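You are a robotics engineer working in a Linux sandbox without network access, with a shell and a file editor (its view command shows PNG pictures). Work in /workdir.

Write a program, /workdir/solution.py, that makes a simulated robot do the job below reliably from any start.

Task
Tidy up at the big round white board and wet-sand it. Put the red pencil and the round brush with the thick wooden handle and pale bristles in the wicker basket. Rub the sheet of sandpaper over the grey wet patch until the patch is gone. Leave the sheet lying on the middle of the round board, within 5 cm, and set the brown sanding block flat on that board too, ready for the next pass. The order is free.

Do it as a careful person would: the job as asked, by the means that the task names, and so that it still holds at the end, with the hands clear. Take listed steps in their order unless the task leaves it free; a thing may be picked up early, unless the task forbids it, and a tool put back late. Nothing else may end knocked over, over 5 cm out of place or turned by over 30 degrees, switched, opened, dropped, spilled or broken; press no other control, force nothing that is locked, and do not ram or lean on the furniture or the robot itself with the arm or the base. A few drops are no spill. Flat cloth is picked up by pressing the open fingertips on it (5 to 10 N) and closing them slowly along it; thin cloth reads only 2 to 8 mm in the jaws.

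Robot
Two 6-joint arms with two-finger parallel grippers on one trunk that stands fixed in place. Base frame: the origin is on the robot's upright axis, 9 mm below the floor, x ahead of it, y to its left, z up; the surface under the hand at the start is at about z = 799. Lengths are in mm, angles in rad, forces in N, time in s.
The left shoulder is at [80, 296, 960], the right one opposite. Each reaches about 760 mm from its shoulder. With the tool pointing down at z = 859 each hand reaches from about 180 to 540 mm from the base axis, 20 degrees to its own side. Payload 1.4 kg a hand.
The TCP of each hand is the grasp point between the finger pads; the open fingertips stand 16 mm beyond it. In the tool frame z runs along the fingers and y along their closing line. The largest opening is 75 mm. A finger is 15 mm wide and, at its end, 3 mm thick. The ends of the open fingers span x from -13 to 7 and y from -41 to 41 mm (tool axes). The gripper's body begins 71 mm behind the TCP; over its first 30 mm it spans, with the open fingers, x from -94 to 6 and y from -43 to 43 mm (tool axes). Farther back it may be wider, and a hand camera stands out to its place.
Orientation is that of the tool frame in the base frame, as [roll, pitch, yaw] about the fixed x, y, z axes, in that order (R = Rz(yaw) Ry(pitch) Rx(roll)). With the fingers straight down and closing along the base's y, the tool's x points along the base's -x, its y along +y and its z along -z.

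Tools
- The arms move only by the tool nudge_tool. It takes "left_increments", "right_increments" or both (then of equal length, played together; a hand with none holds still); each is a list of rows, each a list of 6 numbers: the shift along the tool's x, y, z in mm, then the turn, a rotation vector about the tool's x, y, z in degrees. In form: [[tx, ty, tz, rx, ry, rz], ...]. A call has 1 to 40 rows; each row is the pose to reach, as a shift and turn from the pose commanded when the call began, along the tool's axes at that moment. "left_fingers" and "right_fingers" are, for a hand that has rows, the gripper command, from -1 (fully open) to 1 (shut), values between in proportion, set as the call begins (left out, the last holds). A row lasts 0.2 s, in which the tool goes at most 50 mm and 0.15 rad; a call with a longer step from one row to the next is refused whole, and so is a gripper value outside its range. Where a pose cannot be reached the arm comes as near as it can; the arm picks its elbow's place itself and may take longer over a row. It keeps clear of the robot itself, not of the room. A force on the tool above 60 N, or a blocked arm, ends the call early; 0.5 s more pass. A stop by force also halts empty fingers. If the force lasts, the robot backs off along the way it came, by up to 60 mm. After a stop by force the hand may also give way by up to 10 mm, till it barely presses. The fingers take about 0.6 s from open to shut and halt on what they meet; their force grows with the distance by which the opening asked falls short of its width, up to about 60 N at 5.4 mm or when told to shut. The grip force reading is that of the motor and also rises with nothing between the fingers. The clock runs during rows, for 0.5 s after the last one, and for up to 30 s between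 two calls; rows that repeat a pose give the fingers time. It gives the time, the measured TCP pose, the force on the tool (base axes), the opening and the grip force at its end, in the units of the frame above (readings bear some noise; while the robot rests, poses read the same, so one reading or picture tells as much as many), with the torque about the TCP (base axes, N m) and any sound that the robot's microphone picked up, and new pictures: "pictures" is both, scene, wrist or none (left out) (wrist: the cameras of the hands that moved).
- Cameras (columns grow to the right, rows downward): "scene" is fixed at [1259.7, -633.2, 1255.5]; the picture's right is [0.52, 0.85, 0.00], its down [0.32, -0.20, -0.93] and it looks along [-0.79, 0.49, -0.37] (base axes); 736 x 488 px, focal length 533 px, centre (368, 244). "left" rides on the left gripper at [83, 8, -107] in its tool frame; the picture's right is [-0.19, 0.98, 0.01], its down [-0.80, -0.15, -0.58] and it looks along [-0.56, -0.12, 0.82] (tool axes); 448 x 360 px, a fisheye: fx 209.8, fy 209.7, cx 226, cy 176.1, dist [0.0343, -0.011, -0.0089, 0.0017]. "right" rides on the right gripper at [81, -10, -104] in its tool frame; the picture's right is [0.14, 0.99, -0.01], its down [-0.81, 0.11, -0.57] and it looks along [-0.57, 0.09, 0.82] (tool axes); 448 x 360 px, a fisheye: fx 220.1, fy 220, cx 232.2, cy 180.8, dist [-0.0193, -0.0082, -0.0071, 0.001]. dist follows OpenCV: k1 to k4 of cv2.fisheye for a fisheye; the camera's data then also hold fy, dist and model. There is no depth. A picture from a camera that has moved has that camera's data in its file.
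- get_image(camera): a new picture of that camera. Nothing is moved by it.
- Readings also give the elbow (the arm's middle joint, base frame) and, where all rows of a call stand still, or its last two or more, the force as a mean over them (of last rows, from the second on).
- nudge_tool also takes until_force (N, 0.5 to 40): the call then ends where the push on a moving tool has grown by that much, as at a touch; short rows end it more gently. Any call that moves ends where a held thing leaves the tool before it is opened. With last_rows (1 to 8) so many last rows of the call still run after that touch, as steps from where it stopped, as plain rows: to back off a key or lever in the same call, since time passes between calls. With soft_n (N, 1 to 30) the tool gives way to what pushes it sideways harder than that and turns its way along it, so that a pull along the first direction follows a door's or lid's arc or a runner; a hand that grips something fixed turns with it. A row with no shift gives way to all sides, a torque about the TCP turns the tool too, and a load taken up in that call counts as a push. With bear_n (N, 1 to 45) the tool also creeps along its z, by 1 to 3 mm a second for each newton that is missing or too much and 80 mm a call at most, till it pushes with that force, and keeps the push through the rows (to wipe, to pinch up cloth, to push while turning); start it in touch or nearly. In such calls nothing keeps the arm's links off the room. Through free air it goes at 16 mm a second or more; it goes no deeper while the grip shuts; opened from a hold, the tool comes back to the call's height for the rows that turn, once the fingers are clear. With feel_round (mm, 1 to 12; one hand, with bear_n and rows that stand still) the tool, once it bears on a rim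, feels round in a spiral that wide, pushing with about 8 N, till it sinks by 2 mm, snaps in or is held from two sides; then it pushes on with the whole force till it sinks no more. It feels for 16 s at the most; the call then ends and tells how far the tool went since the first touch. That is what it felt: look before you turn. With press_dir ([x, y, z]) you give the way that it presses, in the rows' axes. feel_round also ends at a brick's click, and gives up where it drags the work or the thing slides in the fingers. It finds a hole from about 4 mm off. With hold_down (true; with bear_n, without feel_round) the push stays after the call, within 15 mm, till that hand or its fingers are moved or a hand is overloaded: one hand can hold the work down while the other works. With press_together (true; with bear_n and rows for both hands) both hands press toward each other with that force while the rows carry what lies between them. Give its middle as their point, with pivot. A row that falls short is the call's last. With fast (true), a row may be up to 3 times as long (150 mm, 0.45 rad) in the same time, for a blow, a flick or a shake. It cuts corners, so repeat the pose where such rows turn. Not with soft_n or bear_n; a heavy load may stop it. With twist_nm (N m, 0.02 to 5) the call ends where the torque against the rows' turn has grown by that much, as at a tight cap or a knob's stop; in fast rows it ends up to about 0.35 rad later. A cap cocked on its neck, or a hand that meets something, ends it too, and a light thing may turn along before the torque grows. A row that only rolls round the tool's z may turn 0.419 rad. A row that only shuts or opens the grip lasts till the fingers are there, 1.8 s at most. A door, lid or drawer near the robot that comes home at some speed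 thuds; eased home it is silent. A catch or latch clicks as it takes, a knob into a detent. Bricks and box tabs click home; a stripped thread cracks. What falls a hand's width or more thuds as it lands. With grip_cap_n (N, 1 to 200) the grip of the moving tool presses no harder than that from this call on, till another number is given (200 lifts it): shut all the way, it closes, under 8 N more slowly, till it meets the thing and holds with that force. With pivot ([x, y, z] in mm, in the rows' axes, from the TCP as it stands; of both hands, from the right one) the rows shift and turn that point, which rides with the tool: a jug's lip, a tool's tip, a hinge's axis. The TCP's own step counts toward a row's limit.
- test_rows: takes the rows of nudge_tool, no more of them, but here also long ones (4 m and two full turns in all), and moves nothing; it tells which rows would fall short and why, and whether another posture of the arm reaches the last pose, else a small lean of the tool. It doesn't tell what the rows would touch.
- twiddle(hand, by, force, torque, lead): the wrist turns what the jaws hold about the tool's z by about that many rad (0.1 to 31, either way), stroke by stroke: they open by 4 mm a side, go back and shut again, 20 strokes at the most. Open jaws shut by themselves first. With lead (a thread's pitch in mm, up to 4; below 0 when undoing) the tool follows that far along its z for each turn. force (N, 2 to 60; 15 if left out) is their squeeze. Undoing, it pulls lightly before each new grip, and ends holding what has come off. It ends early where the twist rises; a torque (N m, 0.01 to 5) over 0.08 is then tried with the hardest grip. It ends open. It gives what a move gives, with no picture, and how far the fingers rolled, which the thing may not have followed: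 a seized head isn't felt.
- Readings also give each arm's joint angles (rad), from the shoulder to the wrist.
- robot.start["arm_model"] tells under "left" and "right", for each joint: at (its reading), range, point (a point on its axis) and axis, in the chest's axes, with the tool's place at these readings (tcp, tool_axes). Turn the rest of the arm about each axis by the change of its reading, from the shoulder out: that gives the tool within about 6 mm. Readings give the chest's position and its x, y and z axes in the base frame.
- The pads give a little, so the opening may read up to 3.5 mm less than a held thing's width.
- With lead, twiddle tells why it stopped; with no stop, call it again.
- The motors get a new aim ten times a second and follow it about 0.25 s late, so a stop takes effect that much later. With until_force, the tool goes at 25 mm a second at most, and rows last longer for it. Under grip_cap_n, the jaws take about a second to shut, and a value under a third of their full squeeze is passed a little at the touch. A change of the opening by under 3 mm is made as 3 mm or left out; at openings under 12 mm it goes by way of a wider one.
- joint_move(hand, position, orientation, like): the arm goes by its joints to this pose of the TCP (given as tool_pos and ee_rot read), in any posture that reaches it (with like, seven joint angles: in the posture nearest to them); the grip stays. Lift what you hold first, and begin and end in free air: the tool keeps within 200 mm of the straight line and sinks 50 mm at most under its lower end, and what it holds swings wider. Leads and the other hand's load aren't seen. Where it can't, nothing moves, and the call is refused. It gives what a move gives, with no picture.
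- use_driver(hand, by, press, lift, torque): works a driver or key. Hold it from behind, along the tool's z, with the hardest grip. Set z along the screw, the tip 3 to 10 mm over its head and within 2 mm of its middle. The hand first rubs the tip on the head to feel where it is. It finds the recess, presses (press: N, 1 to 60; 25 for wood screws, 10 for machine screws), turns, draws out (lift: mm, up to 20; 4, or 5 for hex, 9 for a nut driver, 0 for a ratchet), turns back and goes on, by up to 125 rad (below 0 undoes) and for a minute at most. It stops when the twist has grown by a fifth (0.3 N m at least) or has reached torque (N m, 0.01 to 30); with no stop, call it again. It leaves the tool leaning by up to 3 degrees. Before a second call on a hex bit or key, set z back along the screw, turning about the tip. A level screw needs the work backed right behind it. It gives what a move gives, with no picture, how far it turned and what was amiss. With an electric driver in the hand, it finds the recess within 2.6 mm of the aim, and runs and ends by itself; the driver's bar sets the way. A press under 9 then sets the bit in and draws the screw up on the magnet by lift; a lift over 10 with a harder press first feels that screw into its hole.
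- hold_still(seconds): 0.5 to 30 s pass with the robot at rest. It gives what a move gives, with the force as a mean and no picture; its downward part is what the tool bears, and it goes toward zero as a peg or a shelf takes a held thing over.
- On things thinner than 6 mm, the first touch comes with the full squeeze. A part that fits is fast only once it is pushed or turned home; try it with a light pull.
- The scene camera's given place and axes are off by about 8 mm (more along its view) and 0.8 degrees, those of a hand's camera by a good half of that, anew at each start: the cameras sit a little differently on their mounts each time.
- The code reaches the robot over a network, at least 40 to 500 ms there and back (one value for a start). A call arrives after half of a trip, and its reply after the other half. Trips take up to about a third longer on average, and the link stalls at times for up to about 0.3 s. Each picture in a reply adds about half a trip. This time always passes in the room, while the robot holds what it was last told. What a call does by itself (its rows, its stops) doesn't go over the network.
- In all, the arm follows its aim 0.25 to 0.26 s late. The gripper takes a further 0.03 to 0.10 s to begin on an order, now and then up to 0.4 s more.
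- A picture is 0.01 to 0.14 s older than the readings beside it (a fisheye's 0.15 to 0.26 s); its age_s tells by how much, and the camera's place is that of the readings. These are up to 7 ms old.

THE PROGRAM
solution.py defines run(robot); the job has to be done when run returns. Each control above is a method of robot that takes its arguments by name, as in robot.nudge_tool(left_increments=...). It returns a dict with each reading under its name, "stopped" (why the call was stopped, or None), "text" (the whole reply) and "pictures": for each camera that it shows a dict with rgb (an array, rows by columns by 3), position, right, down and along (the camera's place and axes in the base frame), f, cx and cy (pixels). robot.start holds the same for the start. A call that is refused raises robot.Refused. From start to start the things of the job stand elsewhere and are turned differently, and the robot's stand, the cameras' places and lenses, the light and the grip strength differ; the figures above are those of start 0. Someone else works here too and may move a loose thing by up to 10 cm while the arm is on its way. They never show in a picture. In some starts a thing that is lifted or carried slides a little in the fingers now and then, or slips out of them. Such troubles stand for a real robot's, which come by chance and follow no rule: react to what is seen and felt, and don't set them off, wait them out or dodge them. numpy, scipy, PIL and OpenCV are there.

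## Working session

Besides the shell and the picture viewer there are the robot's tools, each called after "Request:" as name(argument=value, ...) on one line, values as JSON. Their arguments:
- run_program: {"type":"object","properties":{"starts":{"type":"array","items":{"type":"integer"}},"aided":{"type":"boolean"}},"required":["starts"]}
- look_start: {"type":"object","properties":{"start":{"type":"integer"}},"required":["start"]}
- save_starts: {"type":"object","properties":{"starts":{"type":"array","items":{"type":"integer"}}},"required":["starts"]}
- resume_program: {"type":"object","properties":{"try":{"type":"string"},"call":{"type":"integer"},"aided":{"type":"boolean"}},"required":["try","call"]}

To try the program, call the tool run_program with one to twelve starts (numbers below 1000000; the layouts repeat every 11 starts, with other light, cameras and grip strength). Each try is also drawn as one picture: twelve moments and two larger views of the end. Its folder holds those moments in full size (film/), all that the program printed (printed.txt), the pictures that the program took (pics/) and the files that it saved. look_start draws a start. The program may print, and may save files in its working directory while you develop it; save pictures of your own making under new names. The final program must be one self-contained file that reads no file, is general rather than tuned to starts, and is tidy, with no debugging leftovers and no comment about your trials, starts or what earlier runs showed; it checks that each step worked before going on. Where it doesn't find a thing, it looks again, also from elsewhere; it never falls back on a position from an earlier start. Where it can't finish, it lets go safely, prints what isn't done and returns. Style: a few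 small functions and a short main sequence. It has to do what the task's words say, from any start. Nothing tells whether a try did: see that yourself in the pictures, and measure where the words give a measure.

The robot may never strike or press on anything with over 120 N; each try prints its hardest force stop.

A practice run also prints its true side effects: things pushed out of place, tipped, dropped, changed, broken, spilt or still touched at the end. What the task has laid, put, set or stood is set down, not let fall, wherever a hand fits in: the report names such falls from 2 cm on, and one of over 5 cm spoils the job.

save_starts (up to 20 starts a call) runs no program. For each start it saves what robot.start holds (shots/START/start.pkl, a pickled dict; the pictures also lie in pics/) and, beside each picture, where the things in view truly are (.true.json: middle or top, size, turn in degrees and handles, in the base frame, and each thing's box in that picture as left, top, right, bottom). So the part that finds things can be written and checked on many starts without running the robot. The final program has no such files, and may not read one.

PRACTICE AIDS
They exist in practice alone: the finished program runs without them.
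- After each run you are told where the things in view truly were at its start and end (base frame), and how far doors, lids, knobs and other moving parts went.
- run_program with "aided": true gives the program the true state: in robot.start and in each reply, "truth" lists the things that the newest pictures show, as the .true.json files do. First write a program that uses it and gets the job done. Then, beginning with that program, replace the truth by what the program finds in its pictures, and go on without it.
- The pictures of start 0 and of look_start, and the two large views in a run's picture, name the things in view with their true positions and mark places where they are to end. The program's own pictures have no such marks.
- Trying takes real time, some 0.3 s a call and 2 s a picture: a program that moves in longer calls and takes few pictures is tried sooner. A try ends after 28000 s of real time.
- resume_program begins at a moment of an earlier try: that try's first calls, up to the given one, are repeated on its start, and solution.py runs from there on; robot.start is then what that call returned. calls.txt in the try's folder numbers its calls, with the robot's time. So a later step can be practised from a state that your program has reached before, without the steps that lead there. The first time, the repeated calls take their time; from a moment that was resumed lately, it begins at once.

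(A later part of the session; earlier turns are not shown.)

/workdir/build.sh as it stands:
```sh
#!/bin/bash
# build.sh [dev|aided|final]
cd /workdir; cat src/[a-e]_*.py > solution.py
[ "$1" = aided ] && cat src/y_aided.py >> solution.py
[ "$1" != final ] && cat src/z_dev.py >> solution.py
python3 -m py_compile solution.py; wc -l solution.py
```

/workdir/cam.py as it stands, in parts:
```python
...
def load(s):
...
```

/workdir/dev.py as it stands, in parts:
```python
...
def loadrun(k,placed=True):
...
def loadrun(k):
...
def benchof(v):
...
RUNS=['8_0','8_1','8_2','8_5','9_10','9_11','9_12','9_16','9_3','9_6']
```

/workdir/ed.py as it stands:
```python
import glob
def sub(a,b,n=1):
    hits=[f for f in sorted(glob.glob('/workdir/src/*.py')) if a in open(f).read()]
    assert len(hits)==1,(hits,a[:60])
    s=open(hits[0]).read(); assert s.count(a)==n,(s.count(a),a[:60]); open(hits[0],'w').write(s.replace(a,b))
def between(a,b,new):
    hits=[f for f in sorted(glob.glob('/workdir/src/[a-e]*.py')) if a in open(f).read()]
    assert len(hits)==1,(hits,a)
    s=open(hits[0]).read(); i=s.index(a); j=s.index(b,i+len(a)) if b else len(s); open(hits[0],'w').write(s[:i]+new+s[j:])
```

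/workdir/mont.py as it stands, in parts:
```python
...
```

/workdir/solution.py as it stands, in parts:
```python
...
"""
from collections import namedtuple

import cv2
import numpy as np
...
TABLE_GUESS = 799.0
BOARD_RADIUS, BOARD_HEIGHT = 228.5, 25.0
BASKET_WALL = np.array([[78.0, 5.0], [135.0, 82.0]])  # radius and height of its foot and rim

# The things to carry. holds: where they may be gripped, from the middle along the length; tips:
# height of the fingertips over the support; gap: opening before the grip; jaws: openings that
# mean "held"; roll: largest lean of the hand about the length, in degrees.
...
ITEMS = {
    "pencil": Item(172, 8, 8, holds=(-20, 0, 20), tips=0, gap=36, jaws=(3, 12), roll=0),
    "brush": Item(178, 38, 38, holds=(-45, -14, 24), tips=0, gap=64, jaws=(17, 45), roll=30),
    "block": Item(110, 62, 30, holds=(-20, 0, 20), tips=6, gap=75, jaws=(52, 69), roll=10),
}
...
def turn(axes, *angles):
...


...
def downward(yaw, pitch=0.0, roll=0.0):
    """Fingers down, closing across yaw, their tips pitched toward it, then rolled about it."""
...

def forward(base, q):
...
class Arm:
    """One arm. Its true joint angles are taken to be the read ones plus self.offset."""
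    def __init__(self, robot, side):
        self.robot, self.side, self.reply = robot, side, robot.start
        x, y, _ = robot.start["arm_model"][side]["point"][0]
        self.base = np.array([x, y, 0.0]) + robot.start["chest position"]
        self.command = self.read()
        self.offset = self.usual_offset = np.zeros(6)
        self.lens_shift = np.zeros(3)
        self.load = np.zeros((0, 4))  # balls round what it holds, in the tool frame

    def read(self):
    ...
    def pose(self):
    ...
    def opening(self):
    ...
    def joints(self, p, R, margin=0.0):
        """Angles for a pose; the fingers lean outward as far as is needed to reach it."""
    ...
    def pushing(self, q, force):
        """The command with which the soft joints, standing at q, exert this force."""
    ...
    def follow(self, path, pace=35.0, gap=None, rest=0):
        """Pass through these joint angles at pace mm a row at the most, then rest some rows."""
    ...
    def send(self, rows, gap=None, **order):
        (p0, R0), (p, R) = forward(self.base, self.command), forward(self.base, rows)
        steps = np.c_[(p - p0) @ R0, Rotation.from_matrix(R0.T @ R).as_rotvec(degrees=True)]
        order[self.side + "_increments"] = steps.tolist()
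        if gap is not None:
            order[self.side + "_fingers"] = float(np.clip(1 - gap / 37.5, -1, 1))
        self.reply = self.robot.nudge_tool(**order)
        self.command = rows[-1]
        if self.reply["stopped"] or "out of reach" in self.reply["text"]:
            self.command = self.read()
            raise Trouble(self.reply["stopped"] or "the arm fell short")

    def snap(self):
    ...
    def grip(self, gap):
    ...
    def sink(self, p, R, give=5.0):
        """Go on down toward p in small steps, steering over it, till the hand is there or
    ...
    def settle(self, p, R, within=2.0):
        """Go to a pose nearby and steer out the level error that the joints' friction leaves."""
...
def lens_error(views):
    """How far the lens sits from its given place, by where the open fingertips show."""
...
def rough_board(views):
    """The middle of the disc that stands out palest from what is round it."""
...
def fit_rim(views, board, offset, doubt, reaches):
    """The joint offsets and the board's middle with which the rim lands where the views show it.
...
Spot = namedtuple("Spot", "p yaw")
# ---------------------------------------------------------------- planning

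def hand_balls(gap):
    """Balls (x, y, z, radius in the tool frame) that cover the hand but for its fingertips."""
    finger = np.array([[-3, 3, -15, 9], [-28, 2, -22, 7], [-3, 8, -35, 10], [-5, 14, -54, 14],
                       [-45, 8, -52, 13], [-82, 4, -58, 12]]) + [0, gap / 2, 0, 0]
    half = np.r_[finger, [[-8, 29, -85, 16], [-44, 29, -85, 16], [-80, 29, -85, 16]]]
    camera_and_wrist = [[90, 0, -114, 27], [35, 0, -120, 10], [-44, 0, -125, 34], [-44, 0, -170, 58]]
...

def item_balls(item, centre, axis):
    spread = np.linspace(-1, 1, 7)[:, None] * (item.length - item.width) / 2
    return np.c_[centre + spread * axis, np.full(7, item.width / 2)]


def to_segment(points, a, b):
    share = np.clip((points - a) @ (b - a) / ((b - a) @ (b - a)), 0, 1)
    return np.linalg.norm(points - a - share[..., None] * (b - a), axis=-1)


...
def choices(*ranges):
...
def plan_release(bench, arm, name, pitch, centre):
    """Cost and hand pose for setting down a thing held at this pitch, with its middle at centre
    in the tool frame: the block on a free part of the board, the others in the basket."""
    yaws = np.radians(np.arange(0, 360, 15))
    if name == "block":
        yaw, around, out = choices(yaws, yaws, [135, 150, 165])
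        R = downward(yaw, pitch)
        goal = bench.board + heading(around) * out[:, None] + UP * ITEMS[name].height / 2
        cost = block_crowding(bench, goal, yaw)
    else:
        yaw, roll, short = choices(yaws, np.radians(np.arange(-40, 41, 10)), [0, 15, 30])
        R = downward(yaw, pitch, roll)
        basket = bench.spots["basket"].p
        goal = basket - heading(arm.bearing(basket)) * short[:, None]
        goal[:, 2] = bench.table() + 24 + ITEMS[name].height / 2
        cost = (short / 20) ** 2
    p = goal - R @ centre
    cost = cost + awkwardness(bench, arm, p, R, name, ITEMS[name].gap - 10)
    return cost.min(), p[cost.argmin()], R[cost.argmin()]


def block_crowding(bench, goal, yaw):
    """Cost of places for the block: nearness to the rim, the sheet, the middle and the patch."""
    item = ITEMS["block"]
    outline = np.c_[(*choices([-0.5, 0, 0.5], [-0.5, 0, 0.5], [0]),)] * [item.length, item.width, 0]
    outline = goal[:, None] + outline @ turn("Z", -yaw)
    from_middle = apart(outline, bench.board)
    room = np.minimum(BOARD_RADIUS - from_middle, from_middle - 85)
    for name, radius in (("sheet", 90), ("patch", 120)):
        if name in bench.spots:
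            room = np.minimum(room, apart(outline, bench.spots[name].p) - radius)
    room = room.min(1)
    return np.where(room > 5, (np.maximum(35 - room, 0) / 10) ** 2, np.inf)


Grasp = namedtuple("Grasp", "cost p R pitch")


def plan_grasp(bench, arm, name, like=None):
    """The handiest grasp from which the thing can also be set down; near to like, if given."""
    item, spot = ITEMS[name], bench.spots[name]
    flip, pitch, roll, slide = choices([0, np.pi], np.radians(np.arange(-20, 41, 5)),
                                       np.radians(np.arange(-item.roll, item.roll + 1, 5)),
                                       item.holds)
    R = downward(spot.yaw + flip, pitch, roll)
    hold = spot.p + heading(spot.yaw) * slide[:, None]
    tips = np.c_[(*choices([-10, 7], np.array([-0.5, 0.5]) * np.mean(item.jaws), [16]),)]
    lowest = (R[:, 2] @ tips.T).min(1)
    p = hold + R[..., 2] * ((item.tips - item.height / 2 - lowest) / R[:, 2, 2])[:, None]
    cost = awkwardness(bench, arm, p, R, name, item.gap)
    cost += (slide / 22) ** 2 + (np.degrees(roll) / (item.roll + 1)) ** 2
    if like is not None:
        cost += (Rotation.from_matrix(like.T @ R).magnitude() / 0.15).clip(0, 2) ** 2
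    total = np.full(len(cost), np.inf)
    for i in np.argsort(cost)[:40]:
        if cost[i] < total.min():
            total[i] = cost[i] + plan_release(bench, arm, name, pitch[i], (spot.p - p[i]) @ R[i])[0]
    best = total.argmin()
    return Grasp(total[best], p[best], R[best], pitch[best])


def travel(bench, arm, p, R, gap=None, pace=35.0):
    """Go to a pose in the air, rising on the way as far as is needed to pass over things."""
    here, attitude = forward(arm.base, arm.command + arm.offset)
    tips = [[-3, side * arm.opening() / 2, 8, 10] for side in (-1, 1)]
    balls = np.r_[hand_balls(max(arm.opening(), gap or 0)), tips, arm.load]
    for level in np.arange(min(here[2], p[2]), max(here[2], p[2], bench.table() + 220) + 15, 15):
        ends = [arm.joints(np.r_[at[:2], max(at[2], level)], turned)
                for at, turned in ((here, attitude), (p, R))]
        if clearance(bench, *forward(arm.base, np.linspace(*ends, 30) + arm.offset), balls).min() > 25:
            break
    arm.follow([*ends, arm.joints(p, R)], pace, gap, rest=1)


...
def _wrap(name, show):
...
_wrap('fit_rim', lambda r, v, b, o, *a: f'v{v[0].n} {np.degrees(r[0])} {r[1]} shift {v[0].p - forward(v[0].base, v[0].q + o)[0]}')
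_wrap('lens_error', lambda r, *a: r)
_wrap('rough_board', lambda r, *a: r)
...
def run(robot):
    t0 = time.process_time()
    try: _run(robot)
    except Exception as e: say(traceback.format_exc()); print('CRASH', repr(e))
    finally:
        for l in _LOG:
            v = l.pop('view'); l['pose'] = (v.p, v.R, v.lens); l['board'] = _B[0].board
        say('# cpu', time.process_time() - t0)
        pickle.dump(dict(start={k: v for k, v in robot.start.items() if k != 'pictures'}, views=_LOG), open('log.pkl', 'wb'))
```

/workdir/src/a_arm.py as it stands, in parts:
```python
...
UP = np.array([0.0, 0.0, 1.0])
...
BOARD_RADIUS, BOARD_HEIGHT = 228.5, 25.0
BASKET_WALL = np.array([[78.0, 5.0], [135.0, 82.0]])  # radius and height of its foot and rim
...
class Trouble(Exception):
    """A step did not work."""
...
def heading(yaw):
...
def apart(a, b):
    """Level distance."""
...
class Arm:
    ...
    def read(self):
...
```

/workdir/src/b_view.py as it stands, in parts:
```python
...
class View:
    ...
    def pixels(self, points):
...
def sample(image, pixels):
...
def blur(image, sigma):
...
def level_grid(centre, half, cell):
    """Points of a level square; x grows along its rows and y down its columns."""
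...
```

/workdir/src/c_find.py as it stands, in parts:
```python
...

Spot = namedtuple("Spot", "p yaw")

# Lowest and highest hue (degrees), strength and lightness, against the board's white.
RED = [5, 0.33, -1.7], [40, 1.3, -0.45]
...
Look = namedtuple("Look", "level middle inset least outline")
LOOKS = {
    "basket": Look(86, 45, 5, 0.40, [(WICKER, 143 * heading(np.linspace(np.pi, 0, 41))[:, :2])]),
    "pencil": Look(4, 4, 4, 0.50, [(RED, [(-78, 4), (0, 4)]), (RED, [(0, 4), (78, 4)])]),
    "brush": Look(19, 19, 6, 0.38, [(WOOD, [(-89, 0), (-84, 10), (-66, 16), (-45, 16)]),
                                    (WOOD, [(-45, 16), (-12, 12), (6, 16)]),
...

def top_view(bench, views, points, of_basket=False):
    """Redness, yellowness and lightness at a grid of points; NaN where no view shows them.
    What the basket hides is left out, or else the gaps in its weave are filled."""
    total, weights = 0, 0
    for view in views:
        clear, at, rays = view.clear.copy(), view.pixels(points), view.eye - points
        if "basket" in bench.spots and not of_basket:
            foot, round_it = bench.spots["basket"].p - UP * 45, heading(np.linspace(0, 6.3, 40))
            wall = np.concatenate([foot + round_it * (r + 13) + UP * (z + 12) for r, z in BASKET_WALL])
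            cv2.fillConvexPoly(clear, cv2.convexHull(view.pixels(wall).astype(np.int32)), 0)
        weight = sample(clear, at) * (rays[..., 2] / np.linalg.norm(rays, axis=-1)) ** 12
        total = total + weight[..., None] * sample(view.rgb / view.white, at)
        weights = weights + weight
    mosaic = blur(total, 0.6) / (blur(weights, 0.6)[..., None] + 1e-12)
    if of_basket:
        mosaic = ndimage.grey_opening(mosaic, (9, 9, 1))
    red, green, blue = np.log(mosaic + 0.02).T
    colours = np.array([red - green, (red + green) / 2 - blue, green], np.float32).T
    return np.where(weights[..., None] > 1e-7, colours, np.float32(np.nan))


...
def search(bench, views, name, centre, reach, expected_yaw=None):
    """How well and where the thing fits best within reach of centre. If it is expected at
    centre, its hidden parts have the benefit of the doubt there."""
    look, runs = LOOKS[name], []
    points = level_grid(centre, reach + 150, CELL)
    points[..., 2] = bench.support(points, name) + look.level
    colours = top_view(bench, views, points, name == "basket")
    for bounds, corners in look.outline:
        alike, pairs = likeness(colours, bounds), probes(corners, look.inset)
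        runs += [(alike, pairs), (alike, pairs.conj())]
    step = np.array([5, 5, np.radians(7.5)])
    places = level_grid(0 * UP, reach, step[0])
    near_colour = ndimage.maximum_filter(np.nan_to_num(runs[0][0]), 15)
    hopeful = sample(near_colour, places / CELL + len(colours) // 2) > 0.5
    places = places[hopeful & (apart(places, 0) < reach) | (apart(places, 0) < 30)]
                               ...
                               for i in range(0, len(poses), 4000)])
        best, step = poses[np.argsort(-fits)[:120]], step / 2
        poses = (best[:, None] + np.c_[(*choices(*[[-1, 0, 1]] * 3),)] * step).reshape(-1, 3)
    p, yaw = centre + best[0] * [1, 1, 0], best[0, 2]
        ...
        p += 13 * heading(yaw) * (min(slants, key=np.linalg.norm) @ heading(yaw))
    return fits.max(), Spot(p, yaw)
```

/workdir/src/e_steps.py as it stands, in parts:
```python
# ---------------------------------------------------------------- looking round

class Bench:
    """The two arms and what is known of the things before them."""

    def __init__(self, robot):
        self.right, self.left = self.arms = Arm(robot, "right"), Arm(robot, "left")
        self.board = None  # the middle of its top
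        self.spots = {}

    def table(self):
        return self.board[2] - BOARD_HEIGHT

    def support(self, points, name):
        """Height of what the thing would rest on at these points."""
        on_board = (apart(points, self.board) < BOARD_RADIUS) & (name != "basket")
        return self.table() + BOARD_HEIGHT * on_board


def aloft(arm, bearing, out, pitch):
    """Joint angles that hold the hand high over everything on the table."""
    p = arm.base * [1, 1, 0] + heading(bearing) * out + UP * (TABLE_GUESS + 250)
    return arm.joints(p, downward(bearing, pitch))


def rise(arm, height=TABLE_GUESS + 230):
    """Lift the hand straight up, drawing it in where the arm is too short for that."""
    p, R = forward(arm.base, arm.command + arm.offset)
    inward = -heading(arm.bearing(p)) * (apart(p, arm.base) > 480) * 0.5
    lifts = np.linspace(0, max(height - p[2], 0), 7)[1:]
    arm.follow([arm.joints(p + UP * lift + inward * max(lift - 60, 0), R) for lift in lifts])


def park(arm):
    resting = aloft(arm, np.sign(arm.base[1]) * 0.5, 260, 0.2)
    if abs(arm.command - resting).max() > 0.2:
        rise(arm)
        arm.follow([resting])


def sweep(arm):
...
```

View /workdir/my/a.png

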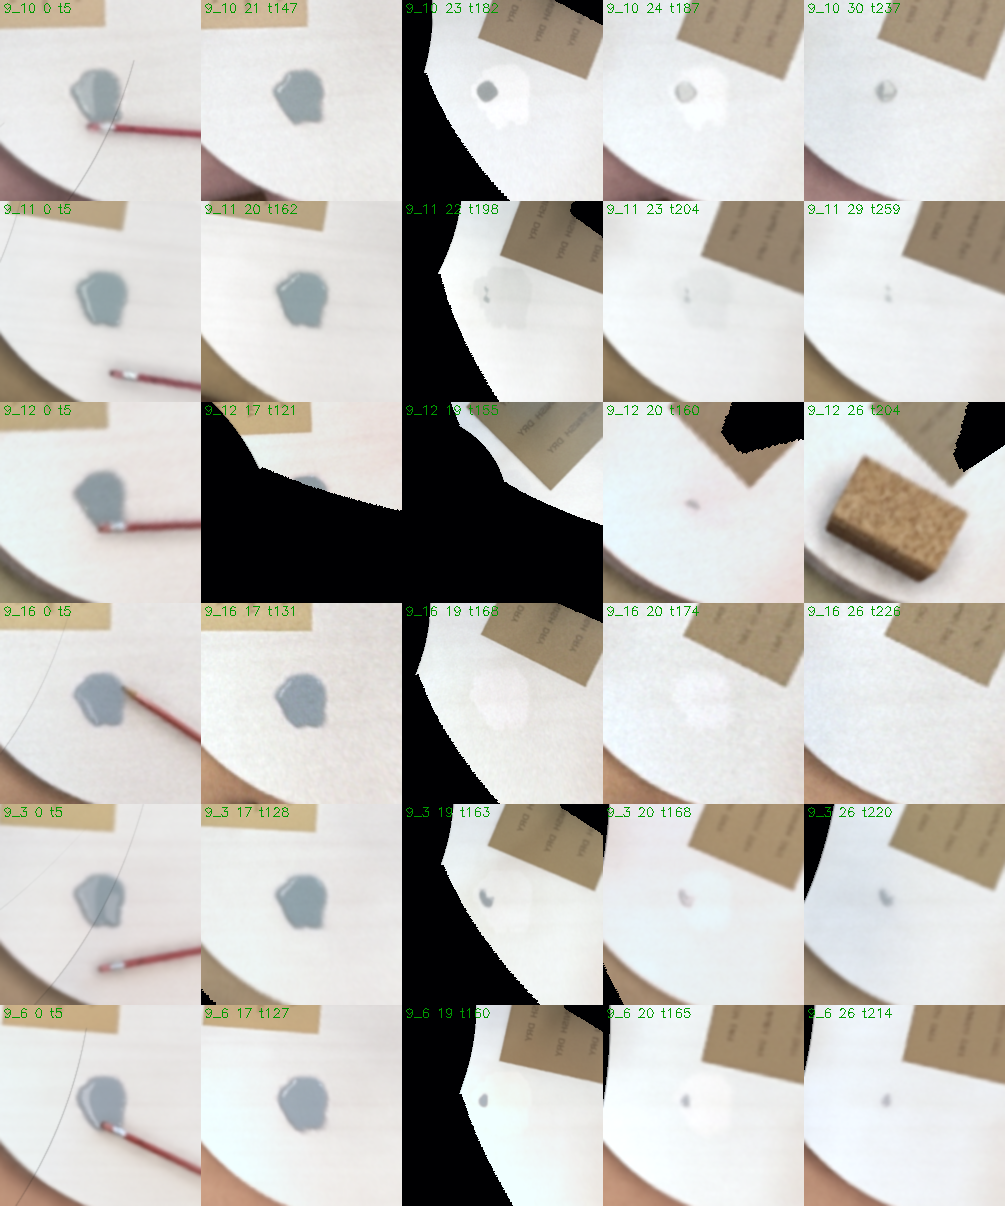

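```bash
cd /workdir && cp src/y_aided.py y_aided_old.py && python3 - <<'E'
from ed import *
sub('Spot = namedtuple("Spot", "p yaw")\n','Spot = namedtuple("Spot", "p yaw")\nDisc = namedtuple("Disc", "p radius")\n')
sub('Look(86, 45, 5, 0.40,','Look(86, 45, 5, 0.45,'); sub('Look(4, 4, 4, 0.50,','Look(4, 4, 4, 0.42,'); sub('Look(19, 19, 6, 0.38,','Look(19, 19, 6, 0.41,')
between('def top_view(','        weight = sample(clear','''def top_view(bench, views, points, with_basket=False):
    """Redness, yellowness and lightness at a grid of points; NaN where no view shows them."""
    total, weights = 0, 0
    for view in views:
        clear, at, rays = view.clear.copy(), view.pixels(points), view.eye - points
        if "basket" in bench.spots and not with_basket:
            foot, round_it = bench.spots["basket"].p - UP * 45, heading(np.linspace(0, 6.3, 40))
            wall = np.concatenate([foot + round_it * (r + 13) + UP * (z + 12) for r, z in BASKET_WALL])
            cv2.fillConvexPoly(clear, cv2.convexHull(view.pixels(wall).astype(np.int32)), 0)
''')
sub('''    if of_basket:
        mosaic = ndimage.grey_opening(mosaic, (9, 9, 1))
''','''    if with_basket:
        mosaic = ndimage.grey_opening(mosaic, (9, 9, 1))  # fills the gaps in the weave
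''')
open('src/c_find.py','a').write('''def find_bottle(bench, views):
    """The tall blue-green bottle, which the hands have to keep clear of."""
    score = 1
    for height in (15, 115):
        points = level_grid(bench.board + UP * (height - BOARD_HEIGHT), 900, 5)
        score = score * (top_view(bench, views, points)[..., 0] < -0.25)
    score = blur(score.astype(np.float32), 4)
    return Spot(points.reshape(-1, 3)[score.argmax()], 0.0) if score.max() > 0.2 else None


def find_patch(bench, views, zone):
    """A disc round the grey wet marks in this zone of the board, or None if it is clean."""
    points = level_grid(zone.p, zone.radius + 40, 1)
    colours = top_view(bench, views, points)
    on_board = apart(points, bench.board) < BOARD_RADIUS - 10
    in_zone, unseen = on_board & (apart(points, zone.p) < zone.radius), np.isnan(colours[..., 0])
    if unseen[in_zone].mean() > 0.25:
        raise Trouble("the board is not in view")
    redness, yellowness, lightness = cv2.split(blur(np.nan_to_num(colours), 1.0))
    bare = ndimage.minimum_filter(on_board & ~unseen & (redness + yellowness < 0.16), 11)
    broad, fine = (ndimage.black_tophat(lightness, size) for size in (90, 24))
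    wet = bare & in_zone & ((broad > 0.2) & (redness < -0.03) | (fine > 0.07))
    blobs, count = ndimage.label(ndimage.binary_opening(wet))
    if not count:
        return None
    darkness = ndimage.sum(broad ** 2, blobs, np.arange(1, count + 1))
    middle = points[blobs == darkness.argmax() + 1].mean(0)
    marks = points[(blobs > 0) & (apart(points, middle) < 40)]
    (x, y), radius = cv2.minEnclosingCircle(marks[:, :2].astype(np.float32))
    return Disc(np.array([x, y, bench.board[2]]), radius)


''')
E
cat > t6.py <<'E'
exec(open('dev.py').read())
from multiprocessing import Pool
cv2.setNumThreads(1)
def job(k):
    V=loadrun(k); b=benchof(V[0]); T=V[7].l['spots']; b.spots['basket']=Spot(*T['basket']); o=[k]
    s=find_bottle(b,V[:7]); o.append(f"bottle {s and (s.p-T['bottle'][0])[:2]}")
    z=find_patch(b,V[:7],Disc(b.board,228)); o.append(f"patch {(z.p-T['patch'][0])[:2]} r{z.radius:.0f}")
    S=[v for v in V if v.tag.startswith('sand')]
    for v in S[:1]+S[2:]+V[-1:]*bool(S):
        try: r=find_patch(b,[v],Disc(z.p,z.radius+8)); o.append(str(r and f"{(r.p-z.p)[:2].astype(int)}r{r.radius:.0f}"))
        except Trouble: o.append('unseen')
    for v in S[2:3]:
        f,s=search(b,[v],'sheet',v.p,140,0); o.append(f"pressed sheet {f:.2f} {(s.p-v.p)[:2]}")
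    o.append('\n   in basket:'); del b.spots['basket']; b.support=lambda p,n: b.table()+14
    for vs in [V[:7]]+[[v] for v in V if v.tag.startswith('carry/look') and apart(v.p,T['basket'][0])<120]:
        o.append('|'); 
        for n in ('pencil','brush'): o.append(f"{n[0]}{search(b,vs,n,T['basket'][0],70)[0]:.2f}")
    return ' '.join(o)
for r in Pool(2).map(job,RUNS): print(r)
E
time python3 t6.py; tail -12 runs/008_start1/out.txt | cut -c1-250; tail -3 runs/008_start1/calls.txt | cut -c1-250
```

```text
    ~~~~~~~~~~^^^^^^^^^^^^^^^^^^^^^^^^^^^^^^^^^^^^^^^^^^^^^^
  File "solution.py", line 145, in follow
    self.send(np.array(rows[first:first + 40]), gap)
    ~~~~~~~~~^^^^^^^^^^^^^^^^^^^^^^^^^^^^^^^^^^^^^^^
  File "solution.py", line 693, in _send2
    try: _send(s, rows, gap, **o)
         ~~~~~^^^^^^^^^^^^^^^^^^^
  File "solution.py", line 157, in send
    raise Trouble(self.reply["stopped"] or "the arm fell short")
<run_path>.Trouble: stopped in row 6 (right hand): the held thing left the tool; the commanded pose is now the measured one

# cpu 1.319733765
66 89.4 s nudge_tool
67 91.0 s nudge_tool
68 93.3 s nudge_toolmultiprocessing.pool.RemoteTraceback: 
"""
Traceback (most recent call last):
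  File "/workdir/t6.py", line 6, in job
    s=find_bottle(b,V[:7]); o.append(f"bottle {s and (s.p-T['bottle'][0])[:2]}")
                                                          ~^^^^^^^^^^
KeyError: 'bottle'
"""

The above exception was the direct cause of the following exception:

Traceback (most recent call last):
  File "/workdir/t6.py", line 19, in <module>
    for r in Pool(2).map(job,RUNS): print(r)
             ~~~~~~~~~~~^^^^^^^^^^
KeyError: 'bottle'

real	0m7.884s
user	0m11.560s
sys	0m0.823s
```

```bash
cd /workdir && sed -i "s/T\['bottle'\]\[0\]/T.get('bottle',[0])[0]/" t6.py && time python3 t6.py 2>&1 | tail -22
```

```text
8_0 bottle [-6.  2.] patch [ 0.8 -0.5] r30 
   in basket: | p0.12 b0.15 | p0.81 b0.34
8_1 bottle [0. 4.] patch [-0.  -3.8] r29 
   in basket: | p0.23 b0.08 | p0.55 b0.23
8_2 bottle [2. 9.] patch [-3.3  0.4] r33 
   in basket: | p0.02 b0.18 | p0.50 b0.27
8_5 bottle [682.8  77.7] patch [-0.6 -2.5] r28 
   in basket: | p0.06 b0.16 | p0.72 b0.35
9_10 bottle [-3.  8.] patch [-2.5 -1.7] r31 [ 0 -1]r29 [-12  -7]r12 [-15  -6]r12 [-16  -6]r12 pressed sheet 0.59 [0.6 0.3] 
   in basket: | p0.01 b0.14 | p0.77 b0.30
9_11 bottle [-6.  2.] patch [1.  0.2] r31 [-1  0]r32 [-17  -6]r8 [-17  -2]r3 [-16  -7]r8 pressed sheet 0.52 [-2.8  0. ] 
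   in basket: | p0.23 b0.15 | p0.68 b0.28 | p0.45 b0.80
9_12 bottle [-5.  4.] patch [-0.2 -3.7] r30 unseen unseen [-11   7]r9 None pressed sheet 0.26 [-2.2  3.8] 
   in basket: | p0.16 b0.21 | p0.80 b0.32 | p0.24 b0.78
9_16 bottle [688.8  77.2] patch [-0.5 -3.4] r29 [0 2]r30 None None None pressed sheet 0.58 [1.9 1.9] 
   in basket: | p0.01 b0.14 | p0.76 b0.33 | p0.39 b0.71
9_3 bottle [-3.  1.] patch [-1.2 -2.7] r29 [1 1]r30 [-15  -3]r11 [-17  -3]r10 [-17  -4]r10 pressed sheet 0.59 [0.3 0.6] 
   in basket: | p0.01 b0.18 | p0.50 b0.33 | p0.48 b0.80
9_6 bottle [-7.  3.] patch [ 0.5 -3.3] r27 [1 2]r28 [-19  -2]r7 [-17  -1]r7 [-18  -1]r7 pressed sheet 0.63 [-2.5  0.6] 
   in basket: | p0.02 b0.11 | p0.50 b0.31 | p0.48 b0.80
real	0m8.847s
user	0m13.359s
sys	0m0.864s
```

```bash
cd /workdir && python3 - <<'E'
from ed import *
between('def top_view(','        weight = sample(clear','''def top_view(bench, views, points, fill=1):
    """Redness, yellowness and lightness at a grid of points; NaN where no view shows them.
    The basket is left out, unless the grid is about it. Bright gaps under fill cells are closed."""
    total, weights, basket = 0, 0, bench.spots.get("basket")
    for view in views:
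        clear, at, rays = view.clear.copy(), view.pixels(points), view.eye - points
        if basket and apart(points.mean((0, 1)), basket.p) > 1:
            foot, around = basket.p - UP * LOOKS["basket"].middle, heading(np.linspace(0, 6.3, 40))
            wall = np.concatenate([foot + around * (r + 13) + UP * (z + 12) for r, z in BASKET_WALL])
            cv2.fillConvexPoly(clear, cv2.convexHull(view.pixels(wall).astype(np.int32)), 0)
''')
sub('''    if with_basket:
        mosaic = ndimage.grey_opening(mosaic, (9, 9, 1))  # fills the gaps in the weave
    red, green, blue = np.log(mosaic + 0.02).T
''','''    red, green, blue = np.log(ndimage.grey_opening(mosaic, (fill, fill, 1)) + 0.02).T
''')
sub('colours = top_view(bench, views, points, name == "basket")','colours = top_view(bench, views, points, fill=9 if name == "basket" else 1)')
sub("bench.support(points, name) + look.level","bench.support(points, name) + look.level")
sub('''        self.reply = self.robot.nudge_tool(**order)
''','''        try:
            self.reply = self.robot.nudge_tool(**order)
        except self.robot.Refused as refusal:
            raise Trouble(f"a move was refused: {refusal}") from refusal
''')
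sub('''        self.load = np.zeros((0, 4))  # balls round what it holds, in the tool frame
''','''        self.white = np.full(3, 220.0)
        self.load = None
''')
sub('''    balls = np.r_[hand_balls(max(arm.opening(), gap or 0)), tips, arm.load]
''','''    balls = np.r_[hand_balls(max(arm.opening(), gap or 0)), tips]
    if arm.load:
        balls = np.r_[balls, load_balls(arm.load)]
''')
between('def item_balls(','def to_segment','''def load_balls(load):
    item = ITEMS[load.name]
    spread = np.linspace(-1, 1, 7)[:, None] * (item.length - item.width) / 2
    axis = downward(0.0, load.grasp.pitch)[0]
    return np.c_[load.centre + spread * axis, np.full(7, item.width / 2)]


''')
sub('''Grasp = namedtuple("Grasp", "cost p R pitch")


''','')
sub('''# ---------------------------------------------------------------- planning

''','''# ---------------------------------------------------------------- planning

Grasp = namedtuple("Grasp", "cost p R pitch")
Load = namedtuple("Load", "name grasp centre")  # centre: the held thing's, in the tool frame


''')
sub('''    for name, radius in (("sheet", 90), ("patch", 120)):
        if name in bench.spots:
            room = np.minimum(room, apart(outline, bench.spots[name].p) - radius)
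''','''    for name, radius in (("sheet", 90), ("patch", 120), ("pencil", 90), ("brush", 90)):
        if name in bench.spots:
            room = np.minimum(room, apart(outline, bench.spots[name].p) - radius)
''')
sub("nearness to the rim, the sheet, the middle and the patch","nearness to the rim, the middle and other things")
open('src/e_steps.py','w').write('''# ---------------------------------------------------------------- looking round

class Bench:
    """The two arms and what is known of the things before them."""

    def __init__(self, robot):
        self.right, self.left = self.arms = Arm(robot, "right"), Arm(robot, "left")
        self.board = None  # the middle of its top
        self.wet_zone = None  # where the patch was first seen, from the board's middle
        self.spots, self.done, self.surveys = {}, set(), 0

    def table(self):
        return self.board[2] - BOARD_HEIGHT

    def support(self, points, name):
        """Height of what the thing would rest on at these points."""
        if name == "basket":
            return self.table()
        in_basket = "basket" in self.spots and apart(points, self.spots["basket"].p) < 100
        on_board = apart(points, self.board) < BOARD_RADIUS
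        return self.table() + BOARD_HEIGHT * on_board + BASKET_FLOOR * in_basket

    def spot(self, name):
        if name not in self.spots:
            raise Trouble(f"the {name} was not found")
        return self.spots[name]

    def note(self, name, spot):
        self.spots.pop(name, None)
        if spot:
            self.spots[name] = spot

    def tick(self, name, is_done):
        self.done = self.done | {name} if is_done else self.done - {name}


def aloft(arm, bearing, out, pitch):
    """Joint angles that hold the hand high over everything on the table."""
    p = arm.base * [1, 1, 0] + heading(bearing) * out + UP * (TABLE_GUESS + 250)
    return arm.joints(p, downward(bearing, pitch))


def rise(arm, height=TABLE_GUESS + 230):
    """Lift the hand straight up, drawing it in where the arm is too short for that."""
    p, R = forward(arm.base, arm.command + arm.offset)
    if p[2] < height:
        inward = -heading(arm.bearing(p)) * (apart(p, arm.base) > 480) * 0.5
        lifts = np.linspace(0, height - p[2], 7)[1:]
        arm.follow([arm.joints(p + UP * lift + inward * max(lift - 60, 0), R) for lift in lifts])


def park(arm):
    resting = aloft(arm, np.sign(arm.base[1]) * 0.5, 260, 0.2)
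    if abs(arm.command - resting).max() > 0.2:
        rise(arm)
        arm.follow([resting])


def sweep(arm, count):
    """Pictures from high up of all that the arm can reach; from other places for each count."""
    stops = [(42, 370, 18), (15, 280, 10)]
    if arm.side == "right":
        stops = [(-50, 330, 14), (-15, 300, 10), (15, 250, 5), (25, 420, 24), (55, 280, 10)]
    change = [(0, 0, 0), (-14, 60, 8), (7, -30, -4)][count % 3]
    for inward, out, pitch in np.add(stops, change):
        bearing = -np.sign(arm.base[1]) * np.radians(inward)
        arm.follow([aloft(arm, bearing, out, np.radians(pitch))], gap=75)
        yield arm.snap()


def survey(bench):
    """Look over the table, calibrate both arms on the board and take stock of the things."""
    views = {}
    for arm, other in ((bench.left, bench.right), (bench.right, bench.left)):
        park(other)
        rise(arm)
        views[arm] = list(sweep(arm, bench.surveys))
    bench.surveys += 1
    bench.board = rough_board(views[bench.right])
    for arm, board_doubt in ((bench.right, 100), (bench.left, 0.1)):
        error = lens_error(views[arm])
        arm.lens_shift = arm.lens_shift + error
        for view in views[arm]:
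            view.lens = view.lens + error
        arm.offset, bench.board = fit_rim(views[arm], bench.board, np.zeros(6),
                                          (0.04, 10, board_doubt), (30, 20, 12, 8, 5))
        arm.usual_offset = arm.offset
        for view in views[arm]:
            view.white = arm.white = board_white(view, bench.board, arm.white)
    take_stock(bench, views[bench.right] + views[bench.left])


def take_stock(bench, views):
    """Find all things anew and see which chores are done."""
    bench.spots = {}
    for name in ("basket", "sheet", "block", "pencil", "brush"):
        if name in STOWED and (name in bench.done or in_basket(bench, views, name)):
            bench.done.add(name)
        else:
            bench.note(name, search(bench, views, name, bench.board, 700))
    bench.note("bottle", find_bottle(bench, views))
    check_board(bench)
    check_patch(bench, views)


def in_basket(bench, views, name):
    return "basket" in bench.spots and bool(search(bench, views, name, bench.spots["basket"].p, 70))


def check_board(bench):
    sheet, block = bench.spots.get("sheet"), bench.spots.get("block")
    bench.tick("sheet", sheet and apart(sheet.p, bench.board) < 25)
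    bench.tick("block", block and block_room(bench, block.p, block.yaw) > -5)


def check_patch(bench, views):
    """Note what is left of the patch. It counts as gone only if it was seen before."""
    zone = bench.wet_zone or Disc(np.zeros(3), BOARD_RADIUS)
    patch = find_patch(bench, views, Disc(bench.board + zone.p, zone.radius))
    if patch and patch.radius > 12 and not bench.wet_zone:
        bench.wet_zone = Disc(patch.p - bench.board, patch.radius + 12)
    bench.note("patch", bench.wet_zone and patch)
    bench.tick("patch", bench.wet_zone and not patch)


def look(bench, arm):
    """A new picture, placed by the board's rim."""
    view = arm.snap()
    arm.offset, _ = fit_rim([view], bench.board, arm.usual_offset, (0.01, 3, 0.1), (12, 6, 4))
    view.white = arm.white = board_white(view, bench.board, arm.white)
    return view


def refind(bench, view, name):
    """Find the thing again near where it was. Tells how far it is from there."""
    before = bench.spot(name)
    bench.note(name, search(bench, [view], name, before.p, 140, before.yaw))
    return apart(before.p, bench.spot(name).p)


def look_down_on(bench, arm, p):
    """A picture of this place on the board from two hands' widths above it."""
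    bearing = arm.bearing(p)
    out = np.clip(apart(p, arm.base) - 100, 200, 430)
    over = np.r_[(arm.base + heading(bearing) * out)[:2], bench.board[2] + 150]
    travel(bench, arm, over, downward(bearing, 0.25))
    return look(bench, arm)


# ---------------------------------------------------------------- carrying

def holding(arm):
    narrowest, widest = ITEMS[arm.load.name].jaws
    return narrowest < arm.opening() < widest


def home_in(bench, arm, name):
    """Come down over the thing, looking and planning anew, till it lies where the hand aims."""
    item, grasp, near = ITEMS[name], plan_grasp(bench, arm, name), False
    for _ in range(8):
        if not np.isfinite(grasp.cost):
            raise Trouble(f"no way to grasp the {name}")
        if near:
            arm.follow([arm.joints(grasp.p + UP * (item.height - item.tips + 22), grasp.R)], 15)
        else:
            travel(bench, arm, grasp.p + UP * 70 - grasp.R[:, 2] * 60, grasp.R, gap=item.gap)
        moved, aimed = refind(bench, look(bench, arm), name), grasp
        grasp = plan_grasp(bench, arm, name, like=aimed.R)
        turned = Rotation.from_matrix(aimed.R.T @ grasp.R).magnitude()
        if near and moved < 20 and turned < 0.2 and np.isfinite(grasp.cost):
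            return grasp
        near = moved < 35 and turned < 0.4
    raise Trouble(f"could not line up with the {name}")


def pick(bench, arm, name):
    item, grasp = ITEMS[name], home_in(bench, arm, name)
    lower_tip = abs(grasp.R[2, 1]) * (item.gap - np.mean(item.jaws)) / 2
    above = item.height - item.tips + lower_tip + 12
    arm.settle(grasp.p + UP * above, grasp.R, (item.gap - item.width) / 6)
    below = 0 if item.tips else 20
    if arm.sink(grasp.p - UP * below, grasp.R) - below > 13 + lower_tip:
        raise Trouble(f"the fingers did not get down beside the {name}")
    arm.grip(0)
    p, R = arm.pose()
    arm.load = Load(name, grasp, (bench.spots.pop(name).p - p) @ R * [1, 0, 1])
    if not holding(arm):
        let_go(arm)
        raise Trouble(f"the fingers missed the {name}")
    arm.follow([arm.joints(grasp.p + UP * 45, grasp.R)], pace=12)
    if not holding(arm):
        raise Trouble(f"the {name} did not come up with the fingers")


def deliver(bench, arm):
    """Carry the load over its place, look whether that is still the place, and set it down."""
    name, grasp, centre = arm.load
    guide, height = ("basket", 105) if name in STOWED else ("sheet", 50)
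    moved = np.inf
    for _ in range(5):
        cost, p, R = plan_release(bench, arm, name, grasp.pitch, centre)
        if not np.isfinite(cost):
            break
        if moved < 20:
            return set_down(arm, p, R, height)
        travel(bench, arm, p + UP * height, R, pace=25)
        moved = refind(bench, look(bench, arm), guide) if guide in bench.spots else 0
    raise Trouble(f"no place to set the {name} down")


def set_down(arm, p, R, height):
    """Lower the load from this height over p till it rests, and let go. Tells where it lies."""
    arm.follow([arm.joints(p + UP * lift, R) for lift in (height, 45, 25)], pace=12)
    arm.sink(p - UP * 35, R, give=7)
    if not holding(arm):
        raise Trouble(f"the {arm.load.name} slipped out of the fingers")
    spot = Spot(p + R @ arm.load.centre, np.arctan2(-R[0, 1], R[1, 1]))
    let_go(arm)
    return spot


def let_go(arm):
    arm.follow([arm.pushing(arm.read(), -UP)], pace=10)
    arm.grip(arm.opening() + 16)
    arm.load = None
    p, R = forward(arm.base, arm.command + arm.offset)
    arm.follow([arm.joints(p + UP * 40, R)], pace=10)
    rise(arm, p[2] + 120)


def clear_hands(bench):
    """Put back what is still held, and lift both hands."""
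    for arm in bench.arms:
        if arm.load and holding(arm):
            grasp = arm.load.grasp
            travel(bench, arm, grasp.p + UP * 50, grasp.R, pace=25)
            set_down(arm, grasp.p, grasp.R, 50)
        arm.load = None
        rise(arm)


def carry(bench, name):
    """Bring a thing to its place with the handier arm, and see that it lies there."""
    arm, other = sorted(bench.arms, key=lambda arm: plan_grasp(bench, arm, name).cost
                        + 3 * (arm is bench.left))
    park(other)
    pick(bench, arm, name)
    spot = deliver(bench, arm)
    if name in STOWED:
        bench.tick(name, in_basket(bench, [look(bench, arm)], name))
    else:
        bench.note(name, spot)
        refind(bench, look(bench, arm), name)
        check_board(bench)


# ---------------------------------------------------------------- sanding

PRESS, DRAG = 5.5, 2.5


def press_on_sheet(bench, arm):
    """Set the shut fingertips on the middle of the sheet."""
    height = 130
    for _ in range(6):
        p = bench.spot("sheet").p
        R = forward(arm.base, arm.joints(p, downward(arm.bearing(p)), 0.15) + arm.offset)[1]
        if height < 0:
            arm.settle(p + UP * 32, R, 5)
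            if arm.sink(p - UP * 10, R) > 45:
                break
            return
        travel(bench, arm, p + UP * height, R, gap=0)
        if refind(bench, look(bench, arm), "sheet") < 20:
            height -= 80
    raise Trouble("the fingers did not get on the sheet")


def drag(arm, corners):
    """Slide the pressed fingertips along these corners, making up for the joints' give."""
    def pressing(p, pull):
        return arm.pushing(arm.joints(p, downward(arm.bearing(p)), 0.12), pull - PRESS * UP)

    at, path = arm.pose()[0], []
    for corner in corners:
        to = np.r_[corner[:2], at[2]]
        pull = DRAG * (to - at) / max(apart(to, at), 1)
        path += [pressing(p, pull) for p in np.linspace(at, to, int(apart(to, at) / 15) + 2)]
        at = to
    arm.follow(path + [pressing(at, 0)], pace=18)


def slide_sheet(bench, arm, goal):
    """Drag the sheet to goal and see that it has come along."""
    drag(arm, [goal])
    view = look(bench, arm)
    sheet = search(bench, [view], "sheet", view.p, 140)
    if sheet and apart(sheet.p, view.p) > 40:
        raise Trouble("the fingers slid on the sheet")
    bench.note("sheet", sheet or Spot(goal, bench.spot("sheet").yaw))


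def strokes(centre, radius, yaw):
    """Corners of close back-and-forth strokes that cover a disc."""
    corners = []
    for i, across in enumerate(np.arange(4 - radius, radius, 8)):
        half = np.sqrt(radius ** 2 - across ** 2) * (-1) ** i
        corners += [[-half, across, 0], [half, across, 0]]
    return centre + corners @ turn("Z", -yaw)


def work_sheet(bench, name):
    """Rub the sheet over what is left of the patch, if that is the chore, and leave it on the
    board's middle; again and again till the chore is seen to be done."""
    arm = bench.right
    park(bench.left)
    for _ in range(3):
        press_on_sheet(bench, arm)
        if name == "patch":
            patch = bench.spot("patch")
            slide_sheet(bench, arm, patch.p)
            for yaw in arm.bearing(patch.p) + np.array([np.pi / 2, 0]):
                drag(arm, strokes(patch.p, max(patch.radius + 8, 22), yaw))
        slide_sheet(bench, arm, bench.board)
        rise(arm, bench.board[2] + 70)
        view = look_down_on(bench, arm, bench.board + (bench.wet_zone.p / 2 if bench.wet_zone else 0))
        refind(bench, view, "sheet")
        check_board(bench)
        check_patch(bench, [view])
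        if name in bench.done:
            return


# ---------------------------------------------------------------- the job

CHORES = {
    "pencil": (carry, "put the pencil in the basket"),
    "brush": (carry, "put the round brush in the basket"),
    "patch": (work_sheet, "sand the wet patch away"),
    "sheet": (work_sheet, "leave the sheet on the middle of the board"),
    "block": (carry, "set the sanding block on the board"),
}


def do_chores(bench, tries):
    """Do the open chores that are still worth a try. Tells whether there were any."""
    before = sum(tries.values())
    for name, (chore, wording) in CHORES.items():
        if name not in bench.done and tries[name] < 4:
            tries[name] += 1
            bench.spot(name)
            chore(bench, name)
            if name not in bench.done:
                raise Trouble(f"not seen to be done: {wording}")
    return sum(tries.values()) > before


def run(robot):
    bench, tries = Bench(robot), dict.fromkeys(CHORES, 0)
    for _ in range(16):
        try:
            clear_hands(bench)
            survey(bench)
            if not do_chores(bench, tries):
                break
        except Trouble as trouble:
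            print("Looking again:", trouble)
    else:
        with suppress(Trouble):
            clear_hands(bench)
    for name, (_, wording) in CHORES.items():
        print("Done:" if name in bench.done else "NOT done:", wording)
''')
sub("from collections import namedtuple\n","from collections import namedtuple\nfrom contextlib import suppress\n")
sub('''# radius and height of its foot and rim
''','''# radius and height of its foot and rim
BASKET_FLOOR = 14.0
STOWED = ("pencil", "brush")  # what goes in the basket
''')
sub('''    """How well and where the thing fits best within reach of centre. If it is expected at
    centre, its hidden parts have the benefit of the doubt there."""''','''    """Where the thing lies within reach of centre, or None. If it is expected at centre, its
    hidden parts have the benefit of the doubt there."""''')
sub("    return fits.max(), Spot(p, yaw)\n","    return Spot(p, yaw) if fits.max() > look.least else None\n")
between('def block_crowding(','def plan_grasp','''def block_room(bench, goal, yaw):
    """How far the block, lying there, keeps from the board's rim, its middle and other things."""
    item = ITEMS["block"]
    outline = np.c_[(*choices([-0.5, 0, 0.5], [-0.5, 0, 0.5], [0]),)] * [item.length, item.width, 0]
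    outline = goal[..., None, :] + outline @ turn("Z", -yaw)
    from_middle = apart(outline, bench.board)
    room = np.minimum(BOARD_RADIUS - from_middle, from_middle - 85)
    for name, radius in (("sheet", 90), ("patch", 120), ("pencil", 90), ("brush", 90)):
        if name in bench.spots:
            room = np.minimum(room, apart(outline, bench.spots[name].p) - radius)
    return room.min(-1)


''')
sub('''        cost = block_crowding(bench, goal, yaw)
''','''        room = block_room(bench, goal, yaw)
        cost = np.where(room > 5, (np.maximum(35 - room, 0) / 10) ** 2, np.inf)
''')
sub('''        basket = bench.spots["basket"].p
''','''        basket = bench.spot("basket").p
''')
sub("    item, spot = ITEMS[name], bench.spots[name]\n","    item, spot = ITEMS[name], bench.spot(name)\n")
sub("_wrap('lens_error'","""_fit = fit; _FM = [0]
def fit(*a):
    r = _fit(*a); _FM[0] = r.max(); return r
_wrap('search', lambda r, b, v, n, c, reach, *a: f'{n} v{v[0].n} reach {reach} fit {_FM[0]:.2f} ' + (f'{r.p} {np.degrees(r.yaw):.0f} from centre {(r.p - c)[:2]}' if r else 'NONE'))
_wrap('find_patch', lambda r, *a: r)
_wrap('find_bottle', lambda r, *a: r)
_wrap('board_white', lambda r, *a: r)
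_wrap('lens_error'""")
sub("l['board'] = _B[0].board","l['board'] = getattr(v, 'board', _B[0].board)")
sub("_wrap('board_white', lambda r, *a: r)","""_bw = board_white
def board_white(v, b, o):
    v.board = b; return _bw(v, b, o)""")
E
rm src/y_aided.py; bash build.sh dev; python3 -m pyflakes solution.py 2>/dev/null | head
```

```text
1073 solution.py
```

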